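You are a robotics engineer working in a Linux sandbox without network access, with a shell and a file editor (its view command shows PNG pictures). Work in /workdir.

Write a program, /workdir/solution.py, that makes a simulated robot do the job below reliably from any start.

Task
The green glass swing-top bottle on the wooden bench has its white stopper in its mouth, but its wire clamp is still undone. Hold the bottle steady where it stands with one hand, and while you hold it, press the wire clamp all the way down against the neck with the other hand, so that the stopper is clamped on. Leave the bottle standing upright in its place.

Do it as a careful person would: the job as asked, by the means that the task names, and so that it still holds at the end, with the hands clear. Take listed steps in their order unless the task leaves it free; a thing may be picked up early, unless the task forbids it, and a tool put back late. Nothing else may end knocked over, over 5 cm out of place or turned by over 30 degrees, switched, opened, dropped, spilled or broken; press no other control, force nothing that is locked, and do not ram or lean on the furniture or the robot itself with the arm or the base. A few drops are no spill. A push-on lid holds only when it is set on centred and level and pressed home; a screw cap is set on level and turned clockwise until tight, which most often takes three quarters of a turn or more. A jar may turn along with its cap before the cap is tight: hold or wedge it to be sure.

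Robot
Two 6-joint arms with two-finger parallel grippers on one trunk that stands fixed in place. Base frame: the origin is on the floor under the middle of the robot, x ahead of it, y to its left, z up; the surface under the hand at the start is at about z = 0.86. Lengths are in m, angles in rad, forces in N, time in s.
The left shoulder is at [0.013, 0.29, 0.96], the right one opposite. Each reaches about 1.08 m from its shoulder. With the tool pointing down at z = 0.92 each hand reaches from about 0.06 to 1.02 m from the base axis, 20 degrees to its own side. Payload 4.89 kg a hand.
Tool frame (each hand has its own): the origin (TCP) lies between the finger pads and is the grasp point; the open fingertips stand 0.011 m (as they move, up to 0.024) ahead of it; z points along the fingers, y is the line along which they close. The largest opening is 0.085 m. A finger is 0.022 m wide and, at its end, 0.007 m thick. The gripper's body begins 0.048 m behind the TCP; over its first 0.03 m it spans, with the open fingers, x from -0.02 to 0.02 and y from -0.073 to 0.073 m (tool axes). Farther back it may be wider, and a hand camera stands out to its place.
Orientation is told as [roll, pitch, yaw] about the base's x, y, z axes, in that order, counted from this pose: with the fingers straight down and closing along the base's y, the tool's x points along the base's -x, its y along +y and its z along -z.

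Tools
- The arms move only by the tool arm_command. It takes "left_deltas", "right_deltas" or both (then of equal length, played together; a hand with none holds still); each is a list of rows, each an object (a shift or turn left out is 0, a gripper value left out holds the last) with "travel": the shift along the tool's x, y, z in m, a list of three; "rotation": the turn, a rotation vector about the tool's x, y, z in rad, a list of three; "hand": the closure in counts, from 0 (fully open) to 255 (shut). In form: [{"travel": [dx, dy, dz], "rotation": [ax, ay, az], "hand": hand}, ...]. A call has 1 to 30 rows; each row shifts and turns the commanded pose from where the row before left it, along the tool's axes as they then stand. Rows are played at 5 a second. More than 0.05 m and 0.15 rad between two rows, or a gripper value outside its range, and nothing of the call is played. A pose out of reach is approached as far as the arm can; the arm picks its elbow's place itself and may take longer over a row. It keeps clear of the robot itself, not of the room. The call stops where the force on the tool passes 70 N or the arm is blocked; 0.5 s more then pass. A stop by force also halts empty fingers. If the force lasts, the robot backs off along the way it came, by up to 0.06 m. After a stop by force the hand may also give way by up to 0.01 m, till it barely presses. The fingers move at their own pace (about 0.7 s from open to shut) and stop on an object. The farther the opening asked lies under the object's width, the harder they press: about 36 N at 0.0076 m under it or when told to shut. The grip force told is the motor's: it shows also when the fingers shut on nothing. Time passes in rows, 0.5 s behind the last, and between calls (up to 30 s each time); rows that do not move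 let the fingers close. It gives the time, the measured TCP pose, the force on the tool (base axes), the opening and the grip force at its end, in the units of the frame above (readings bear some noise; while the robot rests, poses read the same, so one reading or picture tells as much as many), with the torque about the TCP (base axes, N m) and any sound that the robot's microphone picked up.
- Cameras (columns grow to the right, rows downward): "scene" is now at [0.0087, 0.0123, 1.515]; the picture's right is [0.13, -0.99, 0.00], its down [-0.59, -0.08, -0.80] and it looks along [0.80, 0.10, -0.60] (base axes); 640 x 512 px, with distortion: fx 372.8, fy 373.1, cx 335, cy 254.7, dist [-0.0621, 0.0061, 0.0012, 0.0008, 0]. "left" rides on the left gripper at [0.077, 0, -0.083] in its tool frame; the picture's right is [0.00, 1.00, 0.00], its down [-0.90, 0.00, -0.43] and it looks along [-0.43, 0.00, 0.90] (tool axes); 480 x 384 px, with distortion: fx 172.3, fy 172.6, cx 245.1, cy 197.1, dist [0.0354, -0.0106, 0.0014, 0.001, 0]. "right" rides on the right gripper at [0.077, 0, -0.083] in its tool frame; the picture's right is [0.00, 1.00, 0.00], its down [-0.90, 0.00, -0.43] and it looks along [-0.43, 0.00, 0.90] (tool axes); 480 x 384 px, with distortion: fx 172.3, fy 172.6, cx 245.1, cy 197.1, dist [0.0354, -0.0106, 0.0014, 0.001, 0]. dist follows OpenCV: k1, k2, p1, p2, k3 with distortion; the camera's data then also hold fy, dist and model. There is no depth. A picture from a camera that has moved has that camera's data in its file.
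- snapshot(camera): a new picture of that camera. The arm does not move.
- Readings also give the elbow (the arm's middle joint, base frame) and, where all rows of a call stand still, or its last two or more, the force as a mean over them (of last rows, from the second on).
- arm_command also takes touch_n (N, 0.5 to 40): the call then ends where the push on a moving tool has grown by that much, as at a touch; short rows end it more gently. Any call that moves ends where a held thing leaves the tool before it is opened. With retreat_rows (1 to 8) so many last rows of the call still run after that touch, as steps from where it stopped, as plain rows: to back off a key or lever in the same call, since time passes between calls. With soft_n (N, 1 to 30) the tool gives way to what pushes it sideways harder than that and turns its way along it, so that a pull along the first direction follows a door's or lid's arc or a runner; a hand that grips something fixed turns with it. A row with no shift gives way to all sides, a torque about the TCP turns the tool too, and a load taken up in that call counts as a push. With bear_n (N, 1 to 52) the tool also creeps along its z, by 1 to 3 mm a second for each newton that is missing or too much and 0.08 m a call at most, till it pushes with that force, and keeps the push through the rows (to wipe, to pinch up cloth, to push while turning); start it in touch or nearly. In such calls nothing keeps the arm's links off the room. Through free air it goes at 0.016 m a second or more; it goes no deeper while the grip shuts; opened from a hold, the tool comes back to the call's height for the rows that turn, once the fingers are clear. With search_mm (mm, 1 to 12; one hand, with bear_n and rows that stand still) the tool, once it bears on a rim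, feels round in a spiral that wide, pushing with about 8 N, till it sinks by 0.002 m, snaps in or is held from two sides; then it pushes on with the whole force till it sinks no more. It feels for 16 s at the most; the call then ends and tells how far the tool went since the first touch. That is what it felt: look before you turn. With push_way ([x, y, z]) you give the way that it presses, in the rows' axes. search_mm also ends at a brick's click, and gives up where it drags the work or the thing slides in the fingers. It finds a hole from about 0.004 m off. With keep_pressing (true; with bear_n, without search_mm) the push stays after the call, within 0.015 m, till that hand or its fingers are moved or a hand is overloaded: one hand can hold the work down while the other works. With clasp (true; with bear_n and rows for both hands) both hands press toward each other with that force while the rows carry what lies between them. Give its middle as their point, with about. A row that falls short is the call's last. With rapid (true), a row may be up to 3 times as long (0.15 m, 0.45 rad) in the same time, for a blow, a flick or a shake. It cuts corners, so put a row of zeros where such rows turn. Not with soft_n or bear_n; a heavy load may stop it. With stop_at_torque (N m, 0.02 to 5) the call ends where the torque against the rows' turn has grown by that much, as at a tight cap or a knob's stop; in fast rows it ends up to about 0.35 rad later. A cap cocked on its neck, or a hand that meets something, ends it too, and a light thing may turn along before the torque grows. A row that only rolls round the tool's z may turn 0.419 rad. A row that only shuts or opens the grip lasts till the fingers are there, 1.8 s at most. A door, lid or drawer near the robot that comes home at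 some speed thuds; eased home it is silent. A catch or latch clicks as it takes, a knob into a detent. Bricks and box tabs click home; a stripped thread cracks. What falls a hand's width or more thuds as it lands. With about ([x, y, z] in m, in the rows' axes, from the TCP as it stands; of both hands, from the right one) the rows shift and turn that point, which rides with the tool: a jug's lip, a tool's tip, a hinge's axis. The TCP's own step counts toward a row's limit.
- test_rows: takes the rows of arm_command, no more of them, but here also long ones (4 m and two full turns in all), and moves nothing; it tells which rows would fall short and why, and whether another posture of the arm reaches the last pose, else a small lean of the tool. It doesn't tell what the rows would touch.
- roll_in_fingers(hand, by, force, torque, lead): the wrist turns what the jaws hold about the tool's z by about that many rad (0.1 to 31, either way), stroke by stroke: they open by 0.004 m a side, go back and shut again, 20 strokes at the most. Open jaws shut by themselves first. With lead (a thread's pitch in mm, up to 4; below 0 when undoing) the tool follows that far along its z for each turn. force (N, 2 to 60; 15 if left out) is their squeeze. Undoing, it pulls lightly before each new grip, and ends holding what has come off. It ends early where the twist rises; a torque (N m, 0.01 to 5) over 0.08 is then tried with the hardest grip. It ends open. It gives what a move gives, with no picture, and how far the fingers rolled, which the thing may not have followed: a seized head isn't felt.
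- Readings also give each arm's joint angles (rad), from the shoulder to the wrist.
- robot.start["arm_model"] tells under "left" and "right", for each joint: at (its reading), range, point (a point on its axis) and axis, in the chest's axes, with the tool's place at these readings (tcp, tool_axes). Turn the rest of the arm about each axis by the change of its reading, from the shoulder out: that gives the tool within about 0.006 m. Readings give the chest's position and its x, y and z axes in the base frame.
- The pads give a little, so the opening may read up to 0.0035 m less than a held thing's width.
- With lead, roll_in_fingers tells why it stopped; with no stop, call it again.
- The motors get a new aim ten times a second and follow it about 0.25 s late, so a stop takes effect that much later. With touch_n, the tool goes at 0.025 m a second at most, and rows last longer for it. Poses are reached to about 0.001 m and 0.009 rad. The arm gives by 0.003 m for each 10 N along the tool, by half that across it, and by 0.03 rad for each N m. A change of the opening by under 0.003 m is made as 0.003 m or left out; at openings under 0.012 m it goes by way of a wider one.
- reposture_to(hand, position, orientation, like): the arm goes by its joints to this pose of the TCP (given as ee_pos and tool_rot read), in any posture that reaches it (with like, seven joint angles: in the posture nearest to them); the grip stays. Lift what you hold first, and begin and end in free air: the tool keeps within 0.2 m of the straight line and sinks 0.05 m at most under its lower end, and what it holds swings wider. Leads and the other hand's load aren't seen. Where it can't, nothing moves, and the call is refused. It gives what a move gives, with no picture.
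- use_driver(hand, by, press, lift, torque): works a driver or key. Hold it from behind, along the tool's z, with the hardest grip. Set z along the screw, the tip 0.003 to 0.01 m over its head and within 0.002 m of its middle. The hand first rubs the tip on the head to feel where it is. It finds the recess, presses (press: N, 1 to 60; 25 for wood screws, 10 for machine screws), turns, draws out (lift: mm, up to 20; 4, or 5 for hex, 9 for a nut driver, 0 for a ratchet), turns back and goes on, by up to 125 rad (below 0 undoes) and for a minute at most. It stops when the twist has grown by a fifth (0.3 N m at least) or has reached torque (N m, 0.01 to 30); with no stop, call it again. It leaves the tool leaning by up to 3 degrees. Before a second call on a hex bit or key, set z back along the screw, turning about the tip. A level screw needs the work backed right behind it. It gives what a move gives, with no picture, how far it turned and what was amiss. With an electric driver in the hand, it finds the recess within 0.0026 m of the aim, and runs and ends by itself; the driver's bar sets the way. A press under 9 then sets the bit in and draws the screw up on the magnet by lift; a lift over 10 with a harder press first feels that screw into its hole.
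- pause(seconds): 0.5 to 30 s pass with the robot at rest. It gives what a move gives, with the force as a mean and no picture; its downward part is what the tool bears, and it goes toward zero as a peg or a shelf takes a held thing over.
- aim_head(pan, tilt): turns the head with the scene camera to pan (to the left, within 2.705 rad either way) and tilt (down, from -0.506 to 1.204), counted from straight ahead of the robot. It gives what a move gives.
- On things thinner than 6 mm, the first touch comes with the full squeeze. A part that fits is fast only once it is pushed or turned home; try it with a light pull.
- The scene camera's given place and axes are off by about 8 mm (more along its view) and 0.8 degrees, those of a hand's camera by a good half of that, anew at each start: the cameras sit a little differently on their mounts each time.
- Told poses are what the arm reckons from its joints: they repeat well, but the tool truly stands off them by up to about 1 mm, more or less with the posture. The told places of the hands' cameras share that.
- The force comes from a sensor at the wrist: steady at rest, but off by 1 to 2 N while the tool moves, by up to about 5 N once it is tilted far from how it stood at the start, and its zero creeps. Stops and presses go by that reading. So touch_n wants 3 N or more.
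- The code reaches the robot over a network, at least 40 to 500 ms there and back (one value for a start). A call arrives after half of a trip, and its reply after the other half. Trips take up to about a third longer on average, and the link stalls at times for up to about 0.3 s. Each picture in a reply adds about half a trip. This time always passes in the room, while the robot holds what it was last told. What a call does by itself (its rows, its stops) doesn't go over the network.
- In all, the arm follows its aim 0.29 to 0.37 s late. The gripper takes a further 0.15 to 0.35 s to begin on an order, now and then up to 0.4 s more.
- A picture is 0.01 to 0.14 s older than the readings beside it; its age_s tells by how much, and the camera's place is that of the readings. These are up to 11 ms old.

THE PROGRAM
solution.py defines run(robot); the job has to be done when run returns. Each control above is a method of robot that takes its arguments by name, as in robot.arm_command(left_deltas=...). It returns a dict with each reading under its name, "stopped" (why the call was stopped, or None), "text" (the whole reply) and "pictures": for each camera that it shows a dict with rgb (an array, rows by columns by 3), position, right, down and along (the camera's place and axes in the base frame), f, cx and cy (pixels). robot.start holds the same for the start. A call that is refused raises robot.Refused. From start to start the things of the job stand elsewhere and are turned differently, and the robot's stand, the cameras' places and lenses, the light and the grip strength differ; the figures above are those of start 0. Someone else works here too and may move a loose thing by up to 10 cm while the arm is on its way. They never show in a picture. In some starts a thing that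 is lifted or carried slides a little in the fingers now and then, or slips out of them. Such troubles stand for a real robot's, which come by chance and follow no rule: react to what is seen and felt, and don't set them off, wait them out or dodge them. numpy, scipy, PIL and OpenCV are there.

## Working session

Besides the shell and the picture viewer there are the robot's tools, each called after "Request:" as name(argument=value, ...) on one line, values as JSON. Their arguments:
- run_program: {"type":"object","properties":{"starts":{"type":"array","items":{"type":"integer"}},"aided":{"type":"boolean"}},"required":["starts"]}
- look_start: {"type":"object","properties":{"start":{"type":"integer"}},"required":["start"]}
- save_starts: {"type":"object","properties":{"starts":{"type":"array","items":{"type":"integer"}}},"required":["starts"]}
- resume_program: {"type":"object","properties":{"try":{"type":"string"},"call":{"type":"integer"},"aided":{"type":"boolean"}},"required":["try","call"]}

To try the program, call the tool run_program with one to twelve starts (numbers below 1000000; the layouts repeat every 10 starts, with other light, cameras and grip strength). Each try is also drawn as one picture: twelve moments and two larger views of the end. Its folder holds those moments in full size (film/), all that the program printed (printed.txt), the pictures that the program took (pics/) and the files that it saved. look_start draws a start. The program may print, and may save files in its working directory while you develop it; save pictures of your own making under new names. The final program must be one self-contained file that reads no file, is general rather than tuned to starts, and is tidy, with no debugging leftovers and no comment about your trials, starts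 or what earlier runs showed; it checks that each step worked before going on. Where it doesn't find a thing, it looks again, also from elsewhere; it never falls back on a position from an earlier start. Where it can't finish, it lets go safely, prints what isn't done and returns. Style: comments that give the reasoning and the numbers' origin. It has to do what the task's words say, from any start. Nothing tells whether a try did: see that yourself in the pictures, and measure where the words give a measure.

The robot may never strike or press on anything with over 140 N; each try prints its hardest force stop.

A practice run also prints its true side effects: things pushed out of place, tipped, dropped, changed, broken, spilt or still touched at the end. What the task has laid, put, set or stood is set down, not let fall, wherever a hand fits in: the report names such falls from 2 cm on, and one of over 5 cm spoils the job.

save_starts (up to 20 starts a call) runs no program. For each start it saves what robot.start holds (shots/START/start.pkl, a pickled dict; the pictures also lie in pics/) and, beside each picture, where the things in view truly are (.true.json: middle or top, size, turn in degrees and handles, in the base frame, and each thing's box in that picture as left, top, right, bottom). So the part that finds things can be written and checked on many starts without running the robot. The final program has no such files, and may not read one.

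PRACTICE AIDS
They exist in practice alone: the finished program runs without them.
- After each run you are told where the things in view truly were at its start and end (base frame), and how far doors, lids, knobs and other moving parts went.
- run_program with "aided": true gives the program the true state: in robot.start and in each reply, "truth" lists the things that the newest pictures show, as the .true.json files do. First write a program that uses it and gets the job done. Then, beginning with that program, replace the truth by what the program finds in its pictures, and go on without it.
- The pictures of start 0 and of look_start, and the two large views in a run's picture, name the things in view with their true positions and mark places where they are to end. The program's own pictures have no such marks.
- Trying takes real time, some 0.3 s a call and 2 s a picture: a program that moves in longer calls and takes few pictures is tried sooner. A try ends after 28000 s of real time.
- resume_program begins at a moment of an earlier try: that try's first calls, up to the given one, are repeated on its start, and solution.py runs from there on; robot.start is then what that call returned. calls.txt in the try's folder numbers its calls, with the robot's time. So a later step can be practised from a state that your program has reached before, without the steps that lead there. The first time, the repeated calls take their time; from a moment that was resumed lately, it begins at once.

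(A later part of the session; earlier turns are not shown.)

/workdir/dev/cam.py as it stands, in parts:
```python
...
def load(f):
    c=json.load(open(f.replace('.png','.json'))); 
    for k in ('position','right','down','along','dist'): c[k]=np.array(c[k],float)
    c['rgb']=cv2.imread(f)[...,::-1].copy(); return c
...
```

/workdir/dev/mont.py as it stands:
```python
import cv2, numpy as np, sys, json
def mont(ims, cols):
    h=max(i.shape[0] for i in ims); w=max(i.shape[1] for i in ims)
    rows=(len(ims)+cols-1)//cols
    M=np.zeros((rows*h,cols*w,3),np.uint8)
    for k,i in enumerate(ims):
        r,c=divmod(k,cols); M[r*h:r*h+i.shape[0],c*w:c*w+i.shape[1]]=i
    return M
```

Request:
run_program(starts=[0,1,2,3,4,5,6,7,18,9], aided=true)

```text
start 0: the program crashed; ended at 10 s after 8 calls; force stops 0; side effects: none; picture: runs/004_start0/film.png
truly, at the start (base frame, m): swing-top bottle middle [0.663, -0.019, 0.99], turned -156.0 degrees; bottle wire bail middle [0.673, -0.041, 1.107], turned to 80.0 degrees (shut 0.0, open 80.0); bottle capper lever middle [0.667, -0.3, 1.315], turned to 0.0 degrees (shut 0.0, open 73.0); bottle stopper middle [0.663, -0.019, 1.128], turned to 0.0 degrees (shut 0.0, open 115.0); tomato mill crank middle [0.588, 0.196, 0.962], turned to 0.0 degrees (shut 0.0, open 360.0); crown cap middle [0.342, -0.16, 0.863], turned 169.0 degrees; crown cap middle [0.324, -0.115, 0.863], turned 117.0 degrees; crown cap middle [0.35, -0.07, 0.863], turned 140.0 degrees
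truly, at the end (base frame, m): swing-top bottle middle [0.663, -0.019, 0.99], turned -156.0 degrees; bottle wire bail middle [0.673, -0.041, 1.107], turned to 80.0 degrees (shut 0.0, open 80.0); bottle stopper middle [0.663, -0.019, 1.128], turned to 0.0 degrees (shut 0.0, open 115.0); bottle capper lever middle [0.667, -0.3, 1.315], turned to 0.0 degrees (shut 0.0, open 73.0); tomato mill crank middle [0.588, 0.196, 0.962], turned to 0.0 degrees (shut 0.0, open 360.0); open tomato bottle middle [0.848, -0.05, 0.972], turned 90.0 degrees; open tomato bottle middle [0.868, -0.135, 0.972], turned 90.0 degrees
truly, parts that move: bottle wire bail turns from 0 (shut) to 80 (open) degrees: 80 at the start, 80 to 80 on the way, 80 at the end; bottle capper lever turns from 0 (shut) to 73 (open) degrees: 0 at the start, 0 to 0 on the way, 0 at the end; bottle stopper turns from 0 (shut) to 115 (open) degrees: 0 at the start, 0 to 0 on the way, 0 at the end; tomato mill crank turns from 0 (shut) to 360 (open) degrees: 0 at the start, 0 to 0 on the way, 0 at the end; radio tuning knob turns from 0 (shut) to 270 (open) degrees: 0 at the start, 0 to 0 on the way, 0 at the end; radio volume knob turns from 0 (shut) to 270 (open) degrees: 0 at the start, 0 to 0 on the way, 0 at the end
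Traceback (most recent call last):
  File "solution.py", line 428, in run
    B.travel(L,foot+[.04,0,.335],down,foot); foot,az=snap(L,'B')
    ~~~~~~~~^^^^^^^^^^^^^^^^^^^^^^^^^^^^^^^
  File "solution.py", line 389, in travel
    raise Unfinished(f"the {hand} hand has no free way to {p.round(2)}")
<run_path>.Unfinished: the left hand has no free way to [ 0.7  -0.02  1.2 ]

start 1: the program crashed; ended at 7 s after 6 calls; force stops 0; side effects: none; picture: runs/004_start1/film.png
truly, at the start (base frame, m): swing-top bottle middle [0.747, -0.007, 0.99], turned 85.0 degrees; bottle wire bail middle [0.722, -0.005, 1.107], turned to 80.0 degrees (shut 0.0, open 80.0); tomato mill crank middle [0.588, 0.196, 0.962], turned to 0.0 degrees (shut 0.0, open 360.0); bottle capper lever middle [0.666, -0.3, 1.315], turned to 0.0 degrees (shut 0.0, open 73.0); bottle stopper middle [0.747, -0.007, 1.128], turned to 0.0 degrees (shut 0.0, open 115.0)
truly, at the end (base frame, m): swing-top bottle middle [0.747, -0.007, 0.99], turned 85.0 degrees; bottle capper lever middle [0.666, -0.3, 1.315], turned to 0.0 degrees (shut 0.0, open 73.0)
truly, parts that move: bottle wire bail turns from 0 (shut) to 80 (open) degrees: 80 at the start, 80 to 80 on the way, 80 at the end; tomato mill crank turns from 0 (shut) to 360 (open) degrees: 0 at the start, 0 to 0 on the way, 0 at the end; bottle capper lever turns from 0 (shut) to 73 (open) degrees: 0 at the start, 0 to 0 on the way, 0 at the end; bottle stopper turns from 0 (shut) to 115 (open) degrees: 0 at the start, 0 to 0 on the way, 0 at the end
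Traceback (most recent call last):
  File "solution.py", line 427, in run
    B.travel(L,foot+[-.04,0,.38]+rng.normal(0,.012,3)*[1,1,0],down,foot); foot,az=snap(L,'A')
    ~~~~~~~~^^^^^^^^^^^^^^^^^^^^^^^^^^^^^^^^^^^^^^^^^^^^^^^^^^^^^^^^^^^^
  File "solution.py", line 389, in travel
    raise Unfinished(f"the {hand} hand has no free way to {p.round(2)}")
<run_path>.Unfinished: the left hand has no free way to [ 0.7  -0.02  1.24]

start 2: the program ran to its end; ended at 81 s after 51 calls; force stops 0; side effects: none; picture: runs/004_start2/film.png
truly, at the start (base frame, m): swing-top bottle middle [0.517, 0.034, 0.99], turned 145.0 degrees; bottle wire bail middle [0.503, 0.014, 1.107], turned to 80.0 degrees (shut 0.0, open 80.0); bottle stopper middle [0.517, 0.034, 1.128], turned to 0.0 degrees (shut 0.0, open 115.0); bottle capper lever middle [0.716, -0.3, 1.315], turned to 0.0 degrees (shut 0.0, open 73.0); crown cap middle [0.426, -0.16, 0.863], turned 169.0 degrees; crown cap middle [0.408, -0.115, 0.863], turned 117.0 degrees; crown cap middle [0.434, -0.07, 0.863], turned 140.0 degrees; tomato mill crank middle [0.638, 0.196, 0.962], turned to 0.0 degrees (shut 0.0, open 360.0)
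truly, at the end (base frame, m): swing-top bottle middle [0.517, 0.034, 0.99], turned 144.0 degrees; bottle wire bail middle [0.505, 0.018, 1.07], turned to -0.0 degrees (shut 0.0, open 80.0); bottle stopper middle [0.517, 0.034, 1.128], turned to 0.0 degrees (shut 0.0, open 115.0); tomato mill crank middle [0.638, 0.196, 0.962], turned to 0.0 degrees (shut 0.0, open 360.0); crown cap middle [0.434, -0.07, 0.863], turned 140.0 degrees; crown cap middle [0.408, -0.115, 0.863], turned 117.0 degrees; first bench drawer middle [0.527, 0.265, 0.73], slid to 0.0 (shut 0.0, open 0.328); crown cap middle [0.426, -0.16, 0.863], turned 169.0 degrees; bottle capper lever middle [0.716, -0.3, 1.315], turned to 0.0 degrees (shut 0.0, open 73.0)
truly, parts that move: bottle wire bail turns from 0 (shut) to 80 (open) degrees: 80 at the start, -0 to 80 on the way, -0 at the end; bottle stopper turns from 0 (shut) to 115 (open) degrees: 0 at the start, 0 to 0.1 on the way, 0 at the end; bottle capper lever turns from 0 (shut) to 73 (open) degrees: 0 at the start, 0 to 0 on the way, 0 at the end; tomato mill crank turns from 0 (shut) to 360 (open) degrees: 0 at the start, 0 to 0 on the way, 0 at the end; first bench drawer slides from 0 (shut) to 328 (open) mm: 0 at the start, 0 to 0 on the way, 0 at the end; second bench drawer slides from 0 (shut) to 328 (open) mm: 0 at the start, 0 to 0 on the way, 0 at the end
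holder left short 0.003 None 0.0713 32.3 [ 0.859  -0.2292 -1.4831]
arc True None [-0.5653  0.4587  0.3   ] None ['stopped', 'text', 't', 'left_ee_pos', 'left_tool_rot', 'left_force', 'left_moment', 'left_width', 'left_grip_force', 'left_joint angles', 'left_elbow', 'right_ee_pos', 'right_tool_rot', 'right_force', 'right_moment', 'right_width', 'right_grip_force', 'right_joint angles', 'right_elbow', "right joints allow a turn about the tool's z of", 'chest position', 'chest axes', 'head pan, tilt', 'truth', 'pictures']
2 pos [0.0042 0.0002 0.0028] F [-0.2  0.1  2. ] hold [-0.1 -0.1 -2.2] None None None None
3 pos [0.0044 0.0001 0.0026] F [0.7 0.4 3.8] hold [0.4 1.3 0. ] None None None None
4 pos [ 0.0037 -0.      0.0022] F [ 2.8 -0.6  6.6] hold [-0.7  2.3 -1.9] None None None None
5 pos [0.0038 0.     0.0022] F [ 2.9 -0.7  6.2] hold [-0.9  2.1 -1.7] None None None None
6 pos [0.0034 0.     0.0021] F [ 3.9 -0.7  8.9] hold [-1.4  2.  -1.8] None None None None
7 pos [0.0033 0.     0.0019] F [ 4.8 -1.  10.9] hold [-2.1  2.4 -2.1] None None None None
8 pos [ 0.0032 -0.0001  0.0013] F [ 4.1 -1.4 11.3] hold [-1.   2.3 -1.9] None None None None
9 pos [ 0.0029 -0.0001  0.0011] F [ 4.6 -1.4 12.3] hold [-1.2  2.2 -1.8] None None None None
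10 pos [0.0021 0.0001 0.0007] F [ 4.4 -2.2 14.1] hold [-1.7  2.1 -2. ] click 0.5 [0.517, 0.034, 0.99] 0
11 pos [0.0018 0.0001 0.0005] F [ 4.1 -1.4 14.2] hold [-1.4  3.3 -2.3] None 0.2 [0.517, 0.034, 0.99] 0

start 3: the program crashed; ended at 12 s after 8 calls; force stops 0; side effects: none; picture: runs/004_start3/film.png
truly, at the start (base frame, m): swing-top bottle middle [0.682, -0.01, 0.99], turned 50.0 degrees; bottle wire bail middle [0.663, 0.006, 1.107], turned to 80.0 degrees (shut 0.0, open 80.0); tomato mill crank middle [0.588, 0.146, 0.962], turned to 0.0 degrees (shut 0.0, open 360.0); bottle capper lever middle [0.666, -0.35, 1.315], turned to 0.0 degrees (shut 0.0, open 73.0); bottle stopper middle [0.682, -0.01, 1.128], turned to 0.0 degrees (shut 0.0, open 115.0)
truly, at the end (base frame, m): swing-top bottle middle [0.682, -0.01, 0.99], turned 50.0 degrees; bottle wire bail middle [0.663, 0.006, 1.107], turned to 80.0 degrees (shut 0.0, open 80.0); bottle stopper middle [0.682, -0.01, 1.128], turned to 0.0 degrees (shut 0.0, open 115.0); tomato mill crank middle [0.588, 0.146, 0.962], turned to 0.0 degrees (shut 0.0, open 360.0); bottle capper lever middle [0.666, -0.35, 1.315], turned to 0.0 degrees (shut 0.0, open 73.0); open tomato bottle middle [0.848, -0.1, 0.972], turned 90.0 degrees; open tomato bottle middle [0.868, -0.185, 0.972], turned 90.0 degrees; radio cord middle [0.982, 0.093, 1.464]; crown cap middle [0.44, -0.08, 0.863], turned 140.0 degrees
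truly, parts that move: bottle wire bail turns from 0 (shut) to 80 (open) degrees: 80 at the start, 80 to 80 on the way, 80 at the end; tomato mill crank turns from 0 (shut) to 360 (open) degrees: 0 at the start, 0 to 0 on the way, 0 at the end; bottle capper lever turns from 0 (shut) to 73 (open) degrees: 0 at the start, 0 to 0 on the way, 0 at the end; bottle stopper turns from 0 (shut) to 115 (open) degrees: 0 at the start, 0 to 0 on the way, 0 at the end; radio tuning knob turns from 0 (shut) to 270 (open) degrees: 0 at the start, 0 to 0 on the way, 0 at the end; radio volume knob turns from 0 (shut) to 270 (open) degrees: 0 at the start, 0 to 0 on the way, 0 at the end
Traceback (most recent call last):
  File "solution.py", line 428, in run
    B.travel(L,foot+[.04,0,.335],down,foot); foot,az=snap(L,'B')
    ~~~~~~~~^^^^^^^^^^^^^^^^^^^^^^^^^^^^^^^
  File "solution.py", line 389, in travel
    raise Unfinished(f"the {hand} hand has no free way to {p.round(2)}")
<run_path>.Unfinished: the left hand has no free way to [ 0.72 -0.01  1.2 ]

start 4: the program crashed; ended at 6 s after 6 calls; force stops 0; side effects: none; picture: runs/004_start4/film.png
truly, at the start (base frame, m): swing-top bottle middle [0.663, -0.07, 0.99], turned 114.0 degrees; bottle wire bail middle [0.64, -0.08, 1.107], turned to 80.0 degrees (shut 0.0, open 80.0); bottle stopper middle [0.663, -0.07, 1.128], turned to 0.0 degrees (shut 0.0, open 115.0); bottle capper lever middle [0.667, -0.35, 1.315], turned to 0.0 degrees (shut 0.0, open 73.0); tomato mill crank middle [0.588, 0.146, 0.962], turned to 0.0 degrees (shut 0.0, open 360.0)
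truly, at the end (base frame, m): swing-top bottle middle [0.663, -0.07, 0.99], turned 114.0 degrees; bottle wire bail middle [0.64, -0.08, 1.107], turned to 80.0 degrees (shut 0.0, open 80.0); bottle capper lever middle [0.667, -0.35, 1.315], turned to 0.0 degrees (shut 0.0, open 73.0)
truly, parts that move: bottle wire bail turns from 0 (shut) to 80 (open) degrees: 80 at the start, 80 to 80 on the way, 80 at the end; bottle stopper turns from 0 (shut) to 115 (open) degrees: 0 at the start, 0 to 0 on the way, 0 at the end; bottle capper lever turns from 0 (shut) to 73 (open) degrees: 0 at the start, 0 to 0 on the way, 0 at the end; tomato mill crank turns from 0 (shut) to 360 (open) degrees: 0 at the start, 0 to 0 on the way, 0 at the end
Traceback (most recent call last):
  File "solution.py", line 427, in run
    B.travel(L,foot+[-.04,0,.38]+rng.normal(0,.012,3)*[1,1,0],down,foot); foot,az=snap(L,'A')
    ~~~~~~~~^^^^^^^^^^^^^^^^^^^^^^^^^^^^^^^^^^^^^^^^^^^^^^^^^^^^^^^^^^^^
  File "solution.py", line 389, in travel
    raise Unfinished(f"the {hand} hand has no free way to {p.round(2)}")
<run_path>.Unfinished: the left hand has no free way to [ 0.63 -0.07  1.24]

start 5: the program ran to its end; ended at 78 s after 55 calls; force stops 0; side effects: none; picture: runs/004_start5/film.png
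truly, at the start (base frame, m): swing-top bottle middle [0.703, 0.101, 0.99], turned 64.0 degrees; bottle wire bail middle [0.681, 0.112, 1.107], turned to 80.0 degrees (shut 0.0, open 80.0); bottle stopper middle [0.703, 0.101, 1.128], turned to 0.0 degrees (shut 0.0, open 115.0); tomato mill crank middle [0.588, 0.246, 0.962], turned to 0.0 degrees (shut 0.0, open 360.0); bottle capper lever middle [0.666, -0.25, 1.315], turned to 0.0 degrees (shut 0.0, open 73.0); crown cap middle [0.56, -0.065, 0.863], turned 117.0 degrees; crown cap middle [0.578, -0.11, 0.863], turned 169.0 degrees; crown cap middle [0.586, -0.02, 0.863], turned 140.0 degrees
truly, at the end (base frame, m): swing-top bottle middle [0.703, 0.101, 0.99], turned 63.0 degrees; bottle wire bail middle [0.685, 0.11, 1.07], turned to -0.0 degrees (shut 0.0, open 80.0); bottle stopper middle [0.703, 0.101, 1.128], turned to 0.1 degrees (shut 0.0, open 115.0); crown cap middle [0.586, -0.02, 0.863], turned 140.0 degrees; crown cap middle [0.56, -0.065, 0.863], turned 117.0 degrees; crown cap middle [0.578, -0.11, 0.863], turned 169.0 degrees; open tomato bottle middle [0.848, 0.0, 0.972], turned 90.0 degrees; open tomato bottle middle [0.868, -0.085, 0.972], turned 90.0 degrees; tomato mill crank middle [0.588, 0.246, 0.962], turned to 0.0 degrees (shut 0.0, open 360.0); bottle capper lever middle [0.666, -0.25, 1.315], turned to 0.0 degrees (shut 0.0, open 73.0); ripe tomato middle [0.875, 0.304, 0.89], turned 32.0 degrees; radio tuning knob middle [0.91, 0.251, 1.476], turned to 0.0 degrees (shut 0.0, open 270.0); second bench drawer middle [0.477, -0.255, 0.73], slid to 0.0 (shut 0.0, open 0.328); radio volume knob middle [0.91, 0.298, 1.476], turned to 0.0 degrees (shut 0.0, open 270.0); radio cord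 middle [0.982, 0.193, 1.464]
truly, parts that move: bottle wire bail turns from 0 (shut) to 80 (open) degrees: 80 at the start, -0 to 80 on the way, -0 at the end; bottle stopper turns from 0 (shut) to 115 (open) degrees: 0 at the start, 0 to 0.1 on the way, 0.1 at the end; tomato mill crank turns from 0 (shut) to 360 (open) degrees: 0 at the start, 0 to 0 on the way, 0 at the end; bottle capper lever turns from 0 (shut) to 73 (open) degrees: 0 at the start, 0 to 0 on the way, 0 at the end; radio tuning knob turns from 0 (shut) to 270 (open) degrees: 0 at the start, 0 to 0 on the way, 0 at the end; radio volume knob turns from 0 (shut) to 270 (open) degrees: 0 at the start, 0 to 0 on the way, 0 at the end; second bench drawer slides from 0 (shut) to 328 (open) mm: 0 at the start, 0 to 0 on the way, 0 at the end; first bench drawer slides from 0 (shut) to 328 (open) mm: 0 at the start, 0 to 0 on the way, 0 at the end
holder right short 0.003 None 0.0628 28.5 [ 0.0909  1.0109 -1.1268]
arc True None [0.2696 0.1315 0.    ] None ['stopped', 'text', 't', 'left_ee_pos', 'left_tool_rot', 'left_force', 'left_moment', 'left_width', 'left_grip_force', 'left_joint angles', 'left_elbow', 'right_ee_pos', 'right_tool_rot', 'right_force', 'right_moment', 'right_width', 'right_grip_force', 'right_joint angles', 'right_elbow', "left joints allow a turn about the tool's z of", 'chest position', 'chest axes', 'head pan, tilt', 'truth', 'pictures']
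2 pos [0.0048 0.0002 0.0022] F [ 0.  -0.1  2.8] hold [-0.5 -0.8 -0.2] None None None None
3 pos [0.0046 0.0002 0.002 ] F [2.4 0.8 4.7] hold [-0.5  0.1  0.1] None None None None
4 pos [0.0044 0.0002 0.002 ] F [3.  0.9 6.1] hold [-0.3 -0.4  0.1] None None None None
5 pos [0.0044 0.0001 0.0019] F [3.4 0.9 8.2] hold [-1.8 -1.2 -0.2] None None None None
6 pos [0.0043 0.0001 0.0019] F [3.  1.2 8.1] hold [-0.6  1.5  0.3] None None None None
7 pos [0.0041 0.0003 0.0017] F [ 4.7 -1.  10.1] hold [-1.7 -0.   0.2] None None None None
8 pos [0.0039 0.     0.0016] F [ 6.4  1.  11.7] hold [-2.2 -1.1  0.4] None None None None
9 pos [0.0036 0.0002 0.0016] F [ 7.5 -0.1 13.7] hold [-2.9 -0.5  0.4] None None None None
10 pos [0.0035 0.0003 0.0015] F [ 8.6 -0.3 15.7] hold [-3.6 -0.8  0. ] None None None None
11 pos [0.0031 0.0003 0.0006] F [ 7.7 -0.6 16.1] hold [-3.2 -0.5 -0.1] None None None None
12 pos [0.0029 0.0003 0.0003] F [ 8.1 -0.4 17.1] hold [-3.1 -0.5  0.7] None None None None
13 pos [0.0027 0.0002 0.0002] F [ 8.4 -0.5 17.5] hold [-3.2 -0.8  0.1] None None None None
14 pos [ 0.0024  0.0003 -0.0002] F [ 8.  -0.3 19.2] hold [-3.9  0.3  0.3] click None [0.703, 0.101, 0.99] 0
15 pos [ 0.0022  0.0002 -0.0005] F [ 8.6 -0.5 21.1] hold [-3.6 -1.1  0.1] None None [0.703, 0.101, 0.99] 0

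start 6: the program ran to its end; ended at 92 s after 51 calls; force stops 0; side effects: none; picture: runs/004_start6/film.png
truly, at the start (base frame, m): swing-top bottle middle [0.529, 0.125, 0.99], turned 149.0 degrees; bottle wire bail middle [0.516, 0.104, 1.107], turned to 80.0 degrees (shut 0.0, open 80.0); bottle stopper middle [0.529, 0.125, 1.128], turned to 0.0 degrees (shut 0.0, open 115.0); bottle capper lever middle [0.667, -0.3, 1.315], turned to 0.0 degrees (shut 0.0, open 73.0); crown cap middle [0.547, -0.115, 0.863], turned 117.0 degrees; crown cap middle [0.573, -0.07, 0.863], turned 140.0 degrees; crown cap middle [0.565, -0.16, 0.863], turned 169.0 degrees; tomato mill crank middle [0.588, 0.196, 0.962], turned to 0.0 degrees (shut 0.0, open 360.0)
truly, at the end (base frame, m): swing-top bottle middle [0.53, 0.126, 0.99], turned 146.0 degrees; bottle wire bail middle [0.52, 0.11, 1.07], turned to -0.0 degrees (shut 0.0, open 80.0); bottle stopper middle [0.53, 0.126, 1.128], turned to 0.1 degrees (shut 0.0, open 115.0); tomato mill crank middle [0.588, 0.196, 0.962], turned to 0.0 degrees (shut 0.0, open 360.0); crown cap middle [0.573, -0.07, 0.863], turned 140.0 degrees; crown cap middle [0.547, -0.115, 0.863], turned 117.0 degrees; first bench drawer middle [0.477, 0.265, 0.73], slid to 0.0 (shut 0.0, open 0.328); crown cap middle [0.565, -0.16, 0.863], turned 169.0 degrees; bottle capper lever middle [0.667, -0.3, 1.315], turned to 0.0 degrees (shut 0.0, open 73.0); open tomato bottle middle [0.848, -0.05, 0.972], turned 90.0 degrees
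truly, parts that move: bottle wire bail turns from 0 (shut) to 80 (open) degrees: 80 at the start, -0 to 80 on the way, -0 at the end; bottle stopper turns from 0 (shut) to 115 (open) degrees: 0 at the start, 0 to 0.1 on the way, 0.1 at the end; bottle capper lever turns from 0 (shut) to 73 (open) degrees: 0 at the start, 0 to 0 on the way, 0 at the end; tomato mill crank turns from 0 (shut) to 360 (open) degrees: 0 at the start, 0 to 0 on the way, 0 at the end; radio tuning knob turns from 0 (shut) to 270 (open) degrees: 0 at the start, 0 to 0 on the way, 0 at the end; radio volume knob turns from 0 (shut) to 270 (open) degrees: 0 at the start, 0 to 0 on the way, 0 at the end; first bench drawer slides from 0 (shut) to 328 (open) mm: 0 at the start, 0 to 0 on the way, 0 at the end
holder left short 0.013 None 0.0688 40.7 [ 0.4721  0.3012 -0.42  ]
arc True None [-0.1971 -0.2473 -0.2   ] None ['stopped', 'text', 't', 'left_ee_pos', 'left_tool_rot', 'left_force', 'left_moment', 'left_width', 'left_grip_force', 'left_joint angles', 'left_elbow', 'right_ee_pos', 'right_tool_rot', 'right_force', 'right_moment', 'right_width', 'right_grip_force', 'right_joint angles', 'right_elbow', "right joints allow a turn about the tool's z of", 'chest position', 'chest axes', 'head pan, tilt', 'truth', 'pictures']
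1 pos [ 0.0043 -0.0008  0.0031] F [0.9 0.4 1.8] hold [-0.3 -1.4  0. ] None None None None
2 pos [ 0.0041 -0.0004  0.003 ] F [ 1.1 -1.2  2.3] hold [-0.6 -0.  -0.1] None None None None
3 pos [ 0.004  -0.0006  0.0028] F [ 1.6 -0.2  4.8] hold [-0.7 -0.7 -0.1] None None None None
4 pos [ 0.0037 -0.0006  0.0026] F [ 3.8 -0.9  6.2] hold [-0.8  0.2 -0.1] None None None None
5 pos [ 0.0033 -0.0008  0.0023] F [ 4.7 -0.9  7.7] hold [-1.6  0.3  0. ] None None None None
6 pos [ 0.0029 -0.0006  0.0017] F [ 3.6 -1.3  9. ] hold [-0.9 -0.5 -0.1] None None None None
7 pos [ 0.0028 -0.0007  0.0016] F [ 4.  -1.4  9.7] hold [-1.4  0.2 -0.1] None None None None
8 pos [ 0.0021 -0.0007  0.0012] F [ 4.1 -1.  11.6] hold [-0.8  0.1  0. ] None None None None
9 pos [ 0.0021 -0.0006  0.0011] F [ 2.9 -2.3 12.3] hold [-1.6 -0.1 -0.2] None None None None
10 pos [ 0.0016 -0.0008  0.0008] F [ 3.  -0.9 13. ] hold [-2.1 -1.2 -0.2] click 0.3 [0.53, 0.126, 0.99] 0
11 pos [ 0.0015 -0.0007  0.0004] F [ 2.9 -1.8 16. ] hold [-1.8 -0.1 -0.1] None 0.1 [0.53, 0.126, 0.99] 0

start 7: the program crashed; ended at 6 s after 6 calls; force stops 0; side effects: none; picture: runs/004_start7/film.png
truly, at the start (base frame, m): swing-top bottle middle [0.756, 0.104, 0.99], turned 126.0 degrees; bottle wire bail middle [0.736, 0.09, 1.107], turned to 80.0 degrees (shut 0.0, open 80.0); tomato mill crank middle [0.638, 0.196, 0.962], turned to 0.0 degrees (shut 0.0, open 360.0); bottle stopper middle [0.756, 0.104, 1.128], turned to 0.0 degrees (shut 0.0, open 115.0); bottle capper lever middle [0.716, -0.3, 1.315], turned to 0.0 degrees (shut 0.0, open 73.0); crown cap middle [0.395, -0.115, 0.863], turned 117.0 degrees; crown cap middle [0.421, -0.07, 0.863], turned 140.0 degrees; crown cap middle [0.413, -0.16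, 0.863], turned 169.0 degrees
truly, at the end (base frame, m): swing-top bottle middle [0.756, 0.104, 0.99], turned 126.0 degrees; bottle capper lever middle [0.716, -0.3, 1.315], turned to 0.0 degrees (shut 0.0, open 73.0)
truly, parts that move: bottle wire bail turns from 0 (shut) to 80 (open) degrees: 80 at the start, 80 to 80 on the way, 80 at the end; tomato mill crank turns from 0 (shut) to 360 (open) degrees: 0 at the start, 0 to 0 on the way, 0 at the end; bottle stopper turns from 0 (shut) to 115 (open) degrees: 0 at the start, 0 to 0 on the way, 0 at the end; bottle capper lever turns from 0 (shut) to 73 (open) degrees: 0 at the start, 0 to 0 on the way, 0 at the end
Traceback (most recent call last):
  File "solution.py", line 427, in run
    B.travel(L,foot+[-.04,0,.38]+rng.normal(0,.012,3)*[1,1,0],down,foot); foot,az=snap(L,'A')
    ~~~~~~~~^^^^^^^^^^^^^^^^^^^^^^^^^^^^^^^^^^^^^^^^^^^^^^^^^^^^^^^^^^^^
  File "solution.py", line 389, in travel
    raise Unfinished(f"the {hand} hand has no free way to {p.round(2)}")
<run_path>.Unfinished: the left hand has no free way to [0.72 0.1  1.24]

start 18: the program ran to its end; ended at 91 s after 54 calls; force stops 0; side effects: none; picture: runs/004_start18/film.png
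truly, at the start (base frame, m): swing-top bottle middle [0.479, -0.062, 0.99], turned -175.0 degrees; bottle wire bail middle [0.481, -0.087, 1.107], turned to 80.0 degrees (shut 0.0, open 80.0); bottle stopper middle [0.479, -0.062, 1.128], turned to 0.0 degrees (shut 0.0, open 115.0); bottle capper lever middle [0.617, -0.35, 1.315], turned to 0.0 degrees (shut 0.0, open 73.0); tomato mill crank middle [0.538, 0.146, 0.962], turned to 0.0 degrees (shut 0.0, open 360.0); crown cap middle [0.39, -0.075, 0.863], turned 140.0 degrees; crown cap middle [0.364, -0.12, 0.863], turned 117.0 degrees; crown cap middle [0.382, -0.165, 0.863], turned 169.0 degrees
truly, at the end (base frame, m): swing-top bottle middle [0.479, -0.062, 0.99], turned -177.0 degrees; bottle wire bail middle [0.48, -0.081, 1.07], turned to -0.0 degrees (shut 0.0, open 80.0); bottle stopper middle [0.479, -0.062, 1.128], turned to 0.1 degrees (shut 0.0, open 115.0); tomato mill crank middle [0.538, 0.146, 0.962], turned to 0.0 degrees (shut 0.0, open 360.0); crown cap middle [0.39, -0.075, 0.863], turned 140.0 degrees; crown cap middle [0.364, -0.12, 0.863], turned 117.0 degrees; crown cap middle [0.382, -0.165, 0.863], turned 169.0 degrees; bottle capper lever middle [0.617, -0.35, 1.315], turned to 0.0 degrees (shut 0.0, open 73.0); first bench drawer middle [0.427, 0.215, 0.73], slid to 0.0 (shut 0.0, open 0.328); open tomato bottle middle [0.798, -0.1, 0.972], turned 90.0 degrees; open tomato bottle middle [0.818, -0.185, 0.972], turned 90.0 degrees
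truly, parts that move: bottle wire bail turns from 0 (shut) to 80 (open) degrees: 80 at the start, -0 to 80 on the way, -0 at the end; bottle stopper turns from 0 (shut) to 115 (open) degrees: 0 at the start, 0 to 0.1 on the way, 0.1 at the end; bottle capper lever turns from 0 (shut) to 73 (open) degrees: 0 at the start, 0 to 0 on the way, 0 at the end; tomato mill crank turns from 0 (shut) to 360 (open) degrees: 0 at the start, 0 to 0 on the way, 0 at the end; first bench drawer slides from 0 (shut) to 328 (open) mm: 0 at the start, 0 to 0 on the way, 0 at the end; second bench drawer slides from 0 (shut) to 328 (open) mm: 0 at the start, 0 to 0 on the way, 0 at the end
holder left short 0.008 None 0.0631 35.7 [-0.2361  0.2761 -0.1949]
arc True None [0.3132 0.1786 0.2   ] None ['stopped', 'text', 't', 'left_ee_pos', 'left_tool_rot', 'left_force', 'left_moment', 'left_width', 'left_grip_force', 'left_joint angles', 'left_elbow', 'right_ee_pos', 'right_tool_rot', 'right_force', 'right_moment', 'right_width', 'right_grip_force', 'right_joint angles', 'right_elbow', "right joints allow a turn about the tool's z of", 'chest position', 'chest axes', 'head pan, tilt', 'truth', 'pictures']
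2 pos [ 0.0045 -0.      0.0024] F [0.3 0.7 2.7] hold [0.1 0.1 1.3] None None None None
3 pos [ 0.0043 -0.      0.0021] F [ 2.6 -0.4  5.4] hold [0.  0.3 0.8] None None None None
4 pos [ 0.0042 -0.      0.002 ] F [ 3.1 -0.9  8. ] hold [-0.1  1.   0.3] None None None None
5 pos [ 0.0042 -0.0001  0.0018] F [ 3.  -2.4 10.2] hold [0.9 2.  0.5] None None None None
6 pos [ 0.0042 -0.0002  0.0018] F [ 3.2 -2.   9.6] hold [-0.2  0.3  0.4] None None None None
7 pos [ 0.004  -0.0003  0.0017] F [ 3.1 -2.3 12.1] hold [-0.8  0.2  1. ] None None None None
8 pos [ 0.0038 -0.0002  0.0016] F [ 4.6 -3.6 14.4] hold [-0.3  1.2  0.6] None None None None
9 pos [ 0.0032 -0.0001  0.0007] F [ 5.2 -3.  15.5] hold [-0.4  0.8  0.6] None None None None
10 pos [ 0.0028 -0.0001  0.0004] F [ 4.  -3.6 16.5] hold [-1.2  0.7  0.7] None None None None
11 pos [0.0024 0.0002 0.0002] F [ 6.1 -4.8 18.8] hold [-0.6  2.3  0.9] None None None None
12 pos [ 0.0023 -0.0002  0.0001] F [ 3.7 -3.7 18.7] hold [0.6 1.9 0.6] None None None None
13 pos [ 0.0018 -0.0002 -0.0004] F [ 5.9 -5.8 21.1] hold [-0.1  2.3  0.6] click 0.1 [0.479, -0.061, 0.99] 0
14 pos [ 0.0017 -0.0003 -0.0006] F [ 4.6 -6.4 23.9] hold [-0.2  2.3  0.6] None -0.0 [0.479, -0.061, 0.99] 0

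start 9: the program ran to its end; ended at 87 s after 57 calls; force stops 0; side effects: none; picture: runs/004_start9/film.png
truly, at the start (base frame, m): swing-top bottle middle [0.677, 0.089, 0.99], turned 30.0 degrees; bottle wire bail middle [0.664, 0.11, 1.107], turned to 80.0 degrees (shut 0.0, open 80.0); bottle stopper middle [0.677, 0.089, 1.128], turned to 0.0 degrees (shut 0.0, open 115.0); tomato mill crank middle [0.588, 0.146, 0.962], turned to 0.0 degrees (shut 0.0, open 360.0); bottle capper lever middle [0.666, -0.35, 1.315], turned to 0.0 degrees (shut 0.0, open 73.0); sauce dish middle [0.388, 0.52, 0.879], turned -88.0 degrees
truly, at the end (base frame, m): swing-top bottle middle [0.677, 0.089, 0.99], turned 28.0 degrees; bottle wire bail middle [0.668, 0.106, 1.07], turned to -0.0 degrees (shut 0.0, open 80.0); bottle stopper middle [0.677, 0.089, 1.128], turned to 0.1 degrees (shut 0.0, open 115.0); crown cap middle [0.603, -0.12, 0.863], turned 140.0 degrees; tomato mill crank middle [0.588, 0.146, 0.962], turned to 0.0 degrees (shut 0.0, open 360.0); crown cap middle [0.577, -0.165, 0.863], turned 117.0 degrees; open tomato bottle middle [0.848, -0.1, 0.972], turned 90.0 degrees; crown cap middle [0.595, -0.21, 0.863], turned 169.0 degrees; open tomato bottle middle [0.868, -0.185, 0.972], turned 90.0 degrees; ripe tomato middle [0.875, 0.204, 0.89], turned 32.0 degrees; radio tuning knob middle [0.91, 0.151, 1.476], turned to 0.0 degrees (shut 0.0, open 270.0); radio volume knob middle [0.91, 0.198, 1.476], turned to 0.0 degrees (shut 0.0, open 270.0); ripe tomato middle [0.942, 0.203, 0.89], turned 4.0 degrees; ripe tomato middle [0.876, 0.267, 0.89], turned 35.0 degrees; first bench drawer middle [0.477, 0.215, 0.73], slid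 to 0.0 (shut 0.0, open 0.328); ripe tomato middle [0.875, 0.332, 0.89], turned -52.0 degrees
truly, parts that move: bottle wire bail turns from 0 (shut) to 80 (open) degrees: 80 at the start, -0 to 80 on the way, -0 at the end; bottle stopper turns from 0 (shut) to 115 (open) degrees: 0 at the start, 0 to 0.1 on the way, 0.1 at the end; tomato mill crank turns from 0 (shut) to 360 (open) degrees: 0 at the start, 0 to 0 on the way, 0 at the end; bottle capper lever turns from 0 (shut) to 73 (open) degrees: 0 at the start, 0 to 0 on the way, 0 at the end; radio tuning knob turns from 0 (shut) to 270 (open) degrees: 0 at the start, 0 to 0 on the way, 0 at the end; radio volume knob turns from 0 (shut) to 270 (open) degrees: 0 at the start, 0 to 0 on the way, 0 at the end; first bench drawer slides from 0 (shut) to 328 (open) mm: 0 at the start, 0 to 0 on the way, 0 at the end
holder right short 0.003 None 0.0685 43.5 [-1.1996  1.1927  0.372 ]
arc True None [0.  0.  0.1] None ['stopped', 'text', 't', 'left_ee_pos', 'left_tool_rot', 'left_force', 'left_moment', 'left_width', 'left_grip_force', 'left_joint angles', 'left_elbow', 'right_ee_pos', 'right_tool_rot', 'right_force', 'right_moment', 'right_width', 'right_grip_force', 'right_joint angles', 'right_elbow', "left joints allow a turn about the tool's z of", 'chest position', 'chest axes', 'head pan, tilt', 'truth', 'pictures']
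2 pos [0.0055 0.0004 0.0028] F [-0.4 -0.2  2.5] hold [ 0.6 -1.2  0.9] None None None None
3 pos [0.0048 0.0003 0.0027] F [2.4 0.9 4.4] hold [-1.5 -0.3  0.7] None None None None
4 pos [0.0048 0.0003 0.0025] F [2.9 1.  6.5] hold [-1.4 -0.4  0.4] None None None None
5 pos [0.0048 0.0003 0.0024] F [3.9 1.5 8.2] hold [-1.8 -0.8  0.4] None None None None
6 pos [0.0048 0.0003 0.0022] F [ 4.4  1.7 10.5] hold [-2.1 -1.   0.4] None None None None
7 pos [0.0048 0.0003 0.0022] F [ 4.6  1.6 10.1] hold [-1.9 -0.7  0.4] None None None None
8 pos [0.0048 0.0003 0.0021] F [ 4.9  1.9 12.1] hold [-2.2 -1.2  0.4] None None None None
9 pos [0.0048 0.0003 0.002 ] F [ 5.   2.  14.4] hold [-2.3 -1.1  0.3] None None None None
10 pos [0.0047 0.0002 0.0019] F [ 4.4  1.7 16.1] hold [-2.8 -1.3  0.6] None None None None
11 pos [0.0044 0.0002 0.0018] F [ 7.2  1.4 18. ] hold [-3.1 -2.4  0.5] None None None None
12 pos [0.0036 0.0001 0.0011] F [ 5.9  1.4 18.4] hold [-2.8 -2.2  0.7] None None None None
13 pos [0.0035 0.0001 0.001 ] F [ 3.1  0.2 19.4] hold [-4.6 -2.2  0.3] None None None None
14 pos [ 0.0035 -0.      0.0009] F [ 3.5  0.3 21.5] hold [-4.3 -2.2  0.2] None None None None
15 pos [0.0031 0.     0.0006] F [ 3.4  0.3 23.8] hold [-4.4 -3.   0.2] None None None None
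16 pos [ 0.0028 -0.0001  0.0004] F [ 3.6  0.3 25.4] hold [-5.  -2.   0.3] click 0.6 [0.677, 0.089, 0.99] 0
17 pos [ 0.0027 -0.0002  0.0003] F [ 4.3  0.2 25.8] hold [-5.  -1.7  0.3] None 0.4 [0.677, 0.089, 0.99] 0
```

```bash
cd /workdir; ls runs/004_start2; cat > dev/data.py <<'EOF'
import pickle,glob,numpy as np
def runs(pat):
    out={}
    for f in sorted(glob.glob(f'/workdir/runs/{pat}/data.pkl')):
        out[f.split('/')[-2]]=pickle.load(open(f,'rb'))
    return out
EOF
python3 -c "
import sys; sys.path.insert(0,'dev')
from mont import *; from data import *; from cam import *
R=runs('004_*')
ims=[]
for n in ('004_start9','004_start18'):
    D=[d for d in R[n]['data'] if d['cam']=='left' and d['width']>.084]
    print([d['tag'] for d in D])
    m=np.mean([d['pic']['rgb'] for d in D],0)
    m=(255*(m/255)**.6).astype(np.uint8)
    ims.append(cv2.resize(m[210:384,80:410,::-1],None,fx=4.5,fy=4.5,interpolation=cv2.INTER_CUBIC))
cv2.imwrite('view/a.png',mont(ims,1))
"
```

```text
calls.txt
data.pkl
film
film.png
pics
printed.txt
solution.py
['park', 'A', 'B', 'C', 'C2', 'D', 'E', 'E2']
['park', 'A', 'B', 'C', 'C2', 'H1', 'H2', 'F']
```

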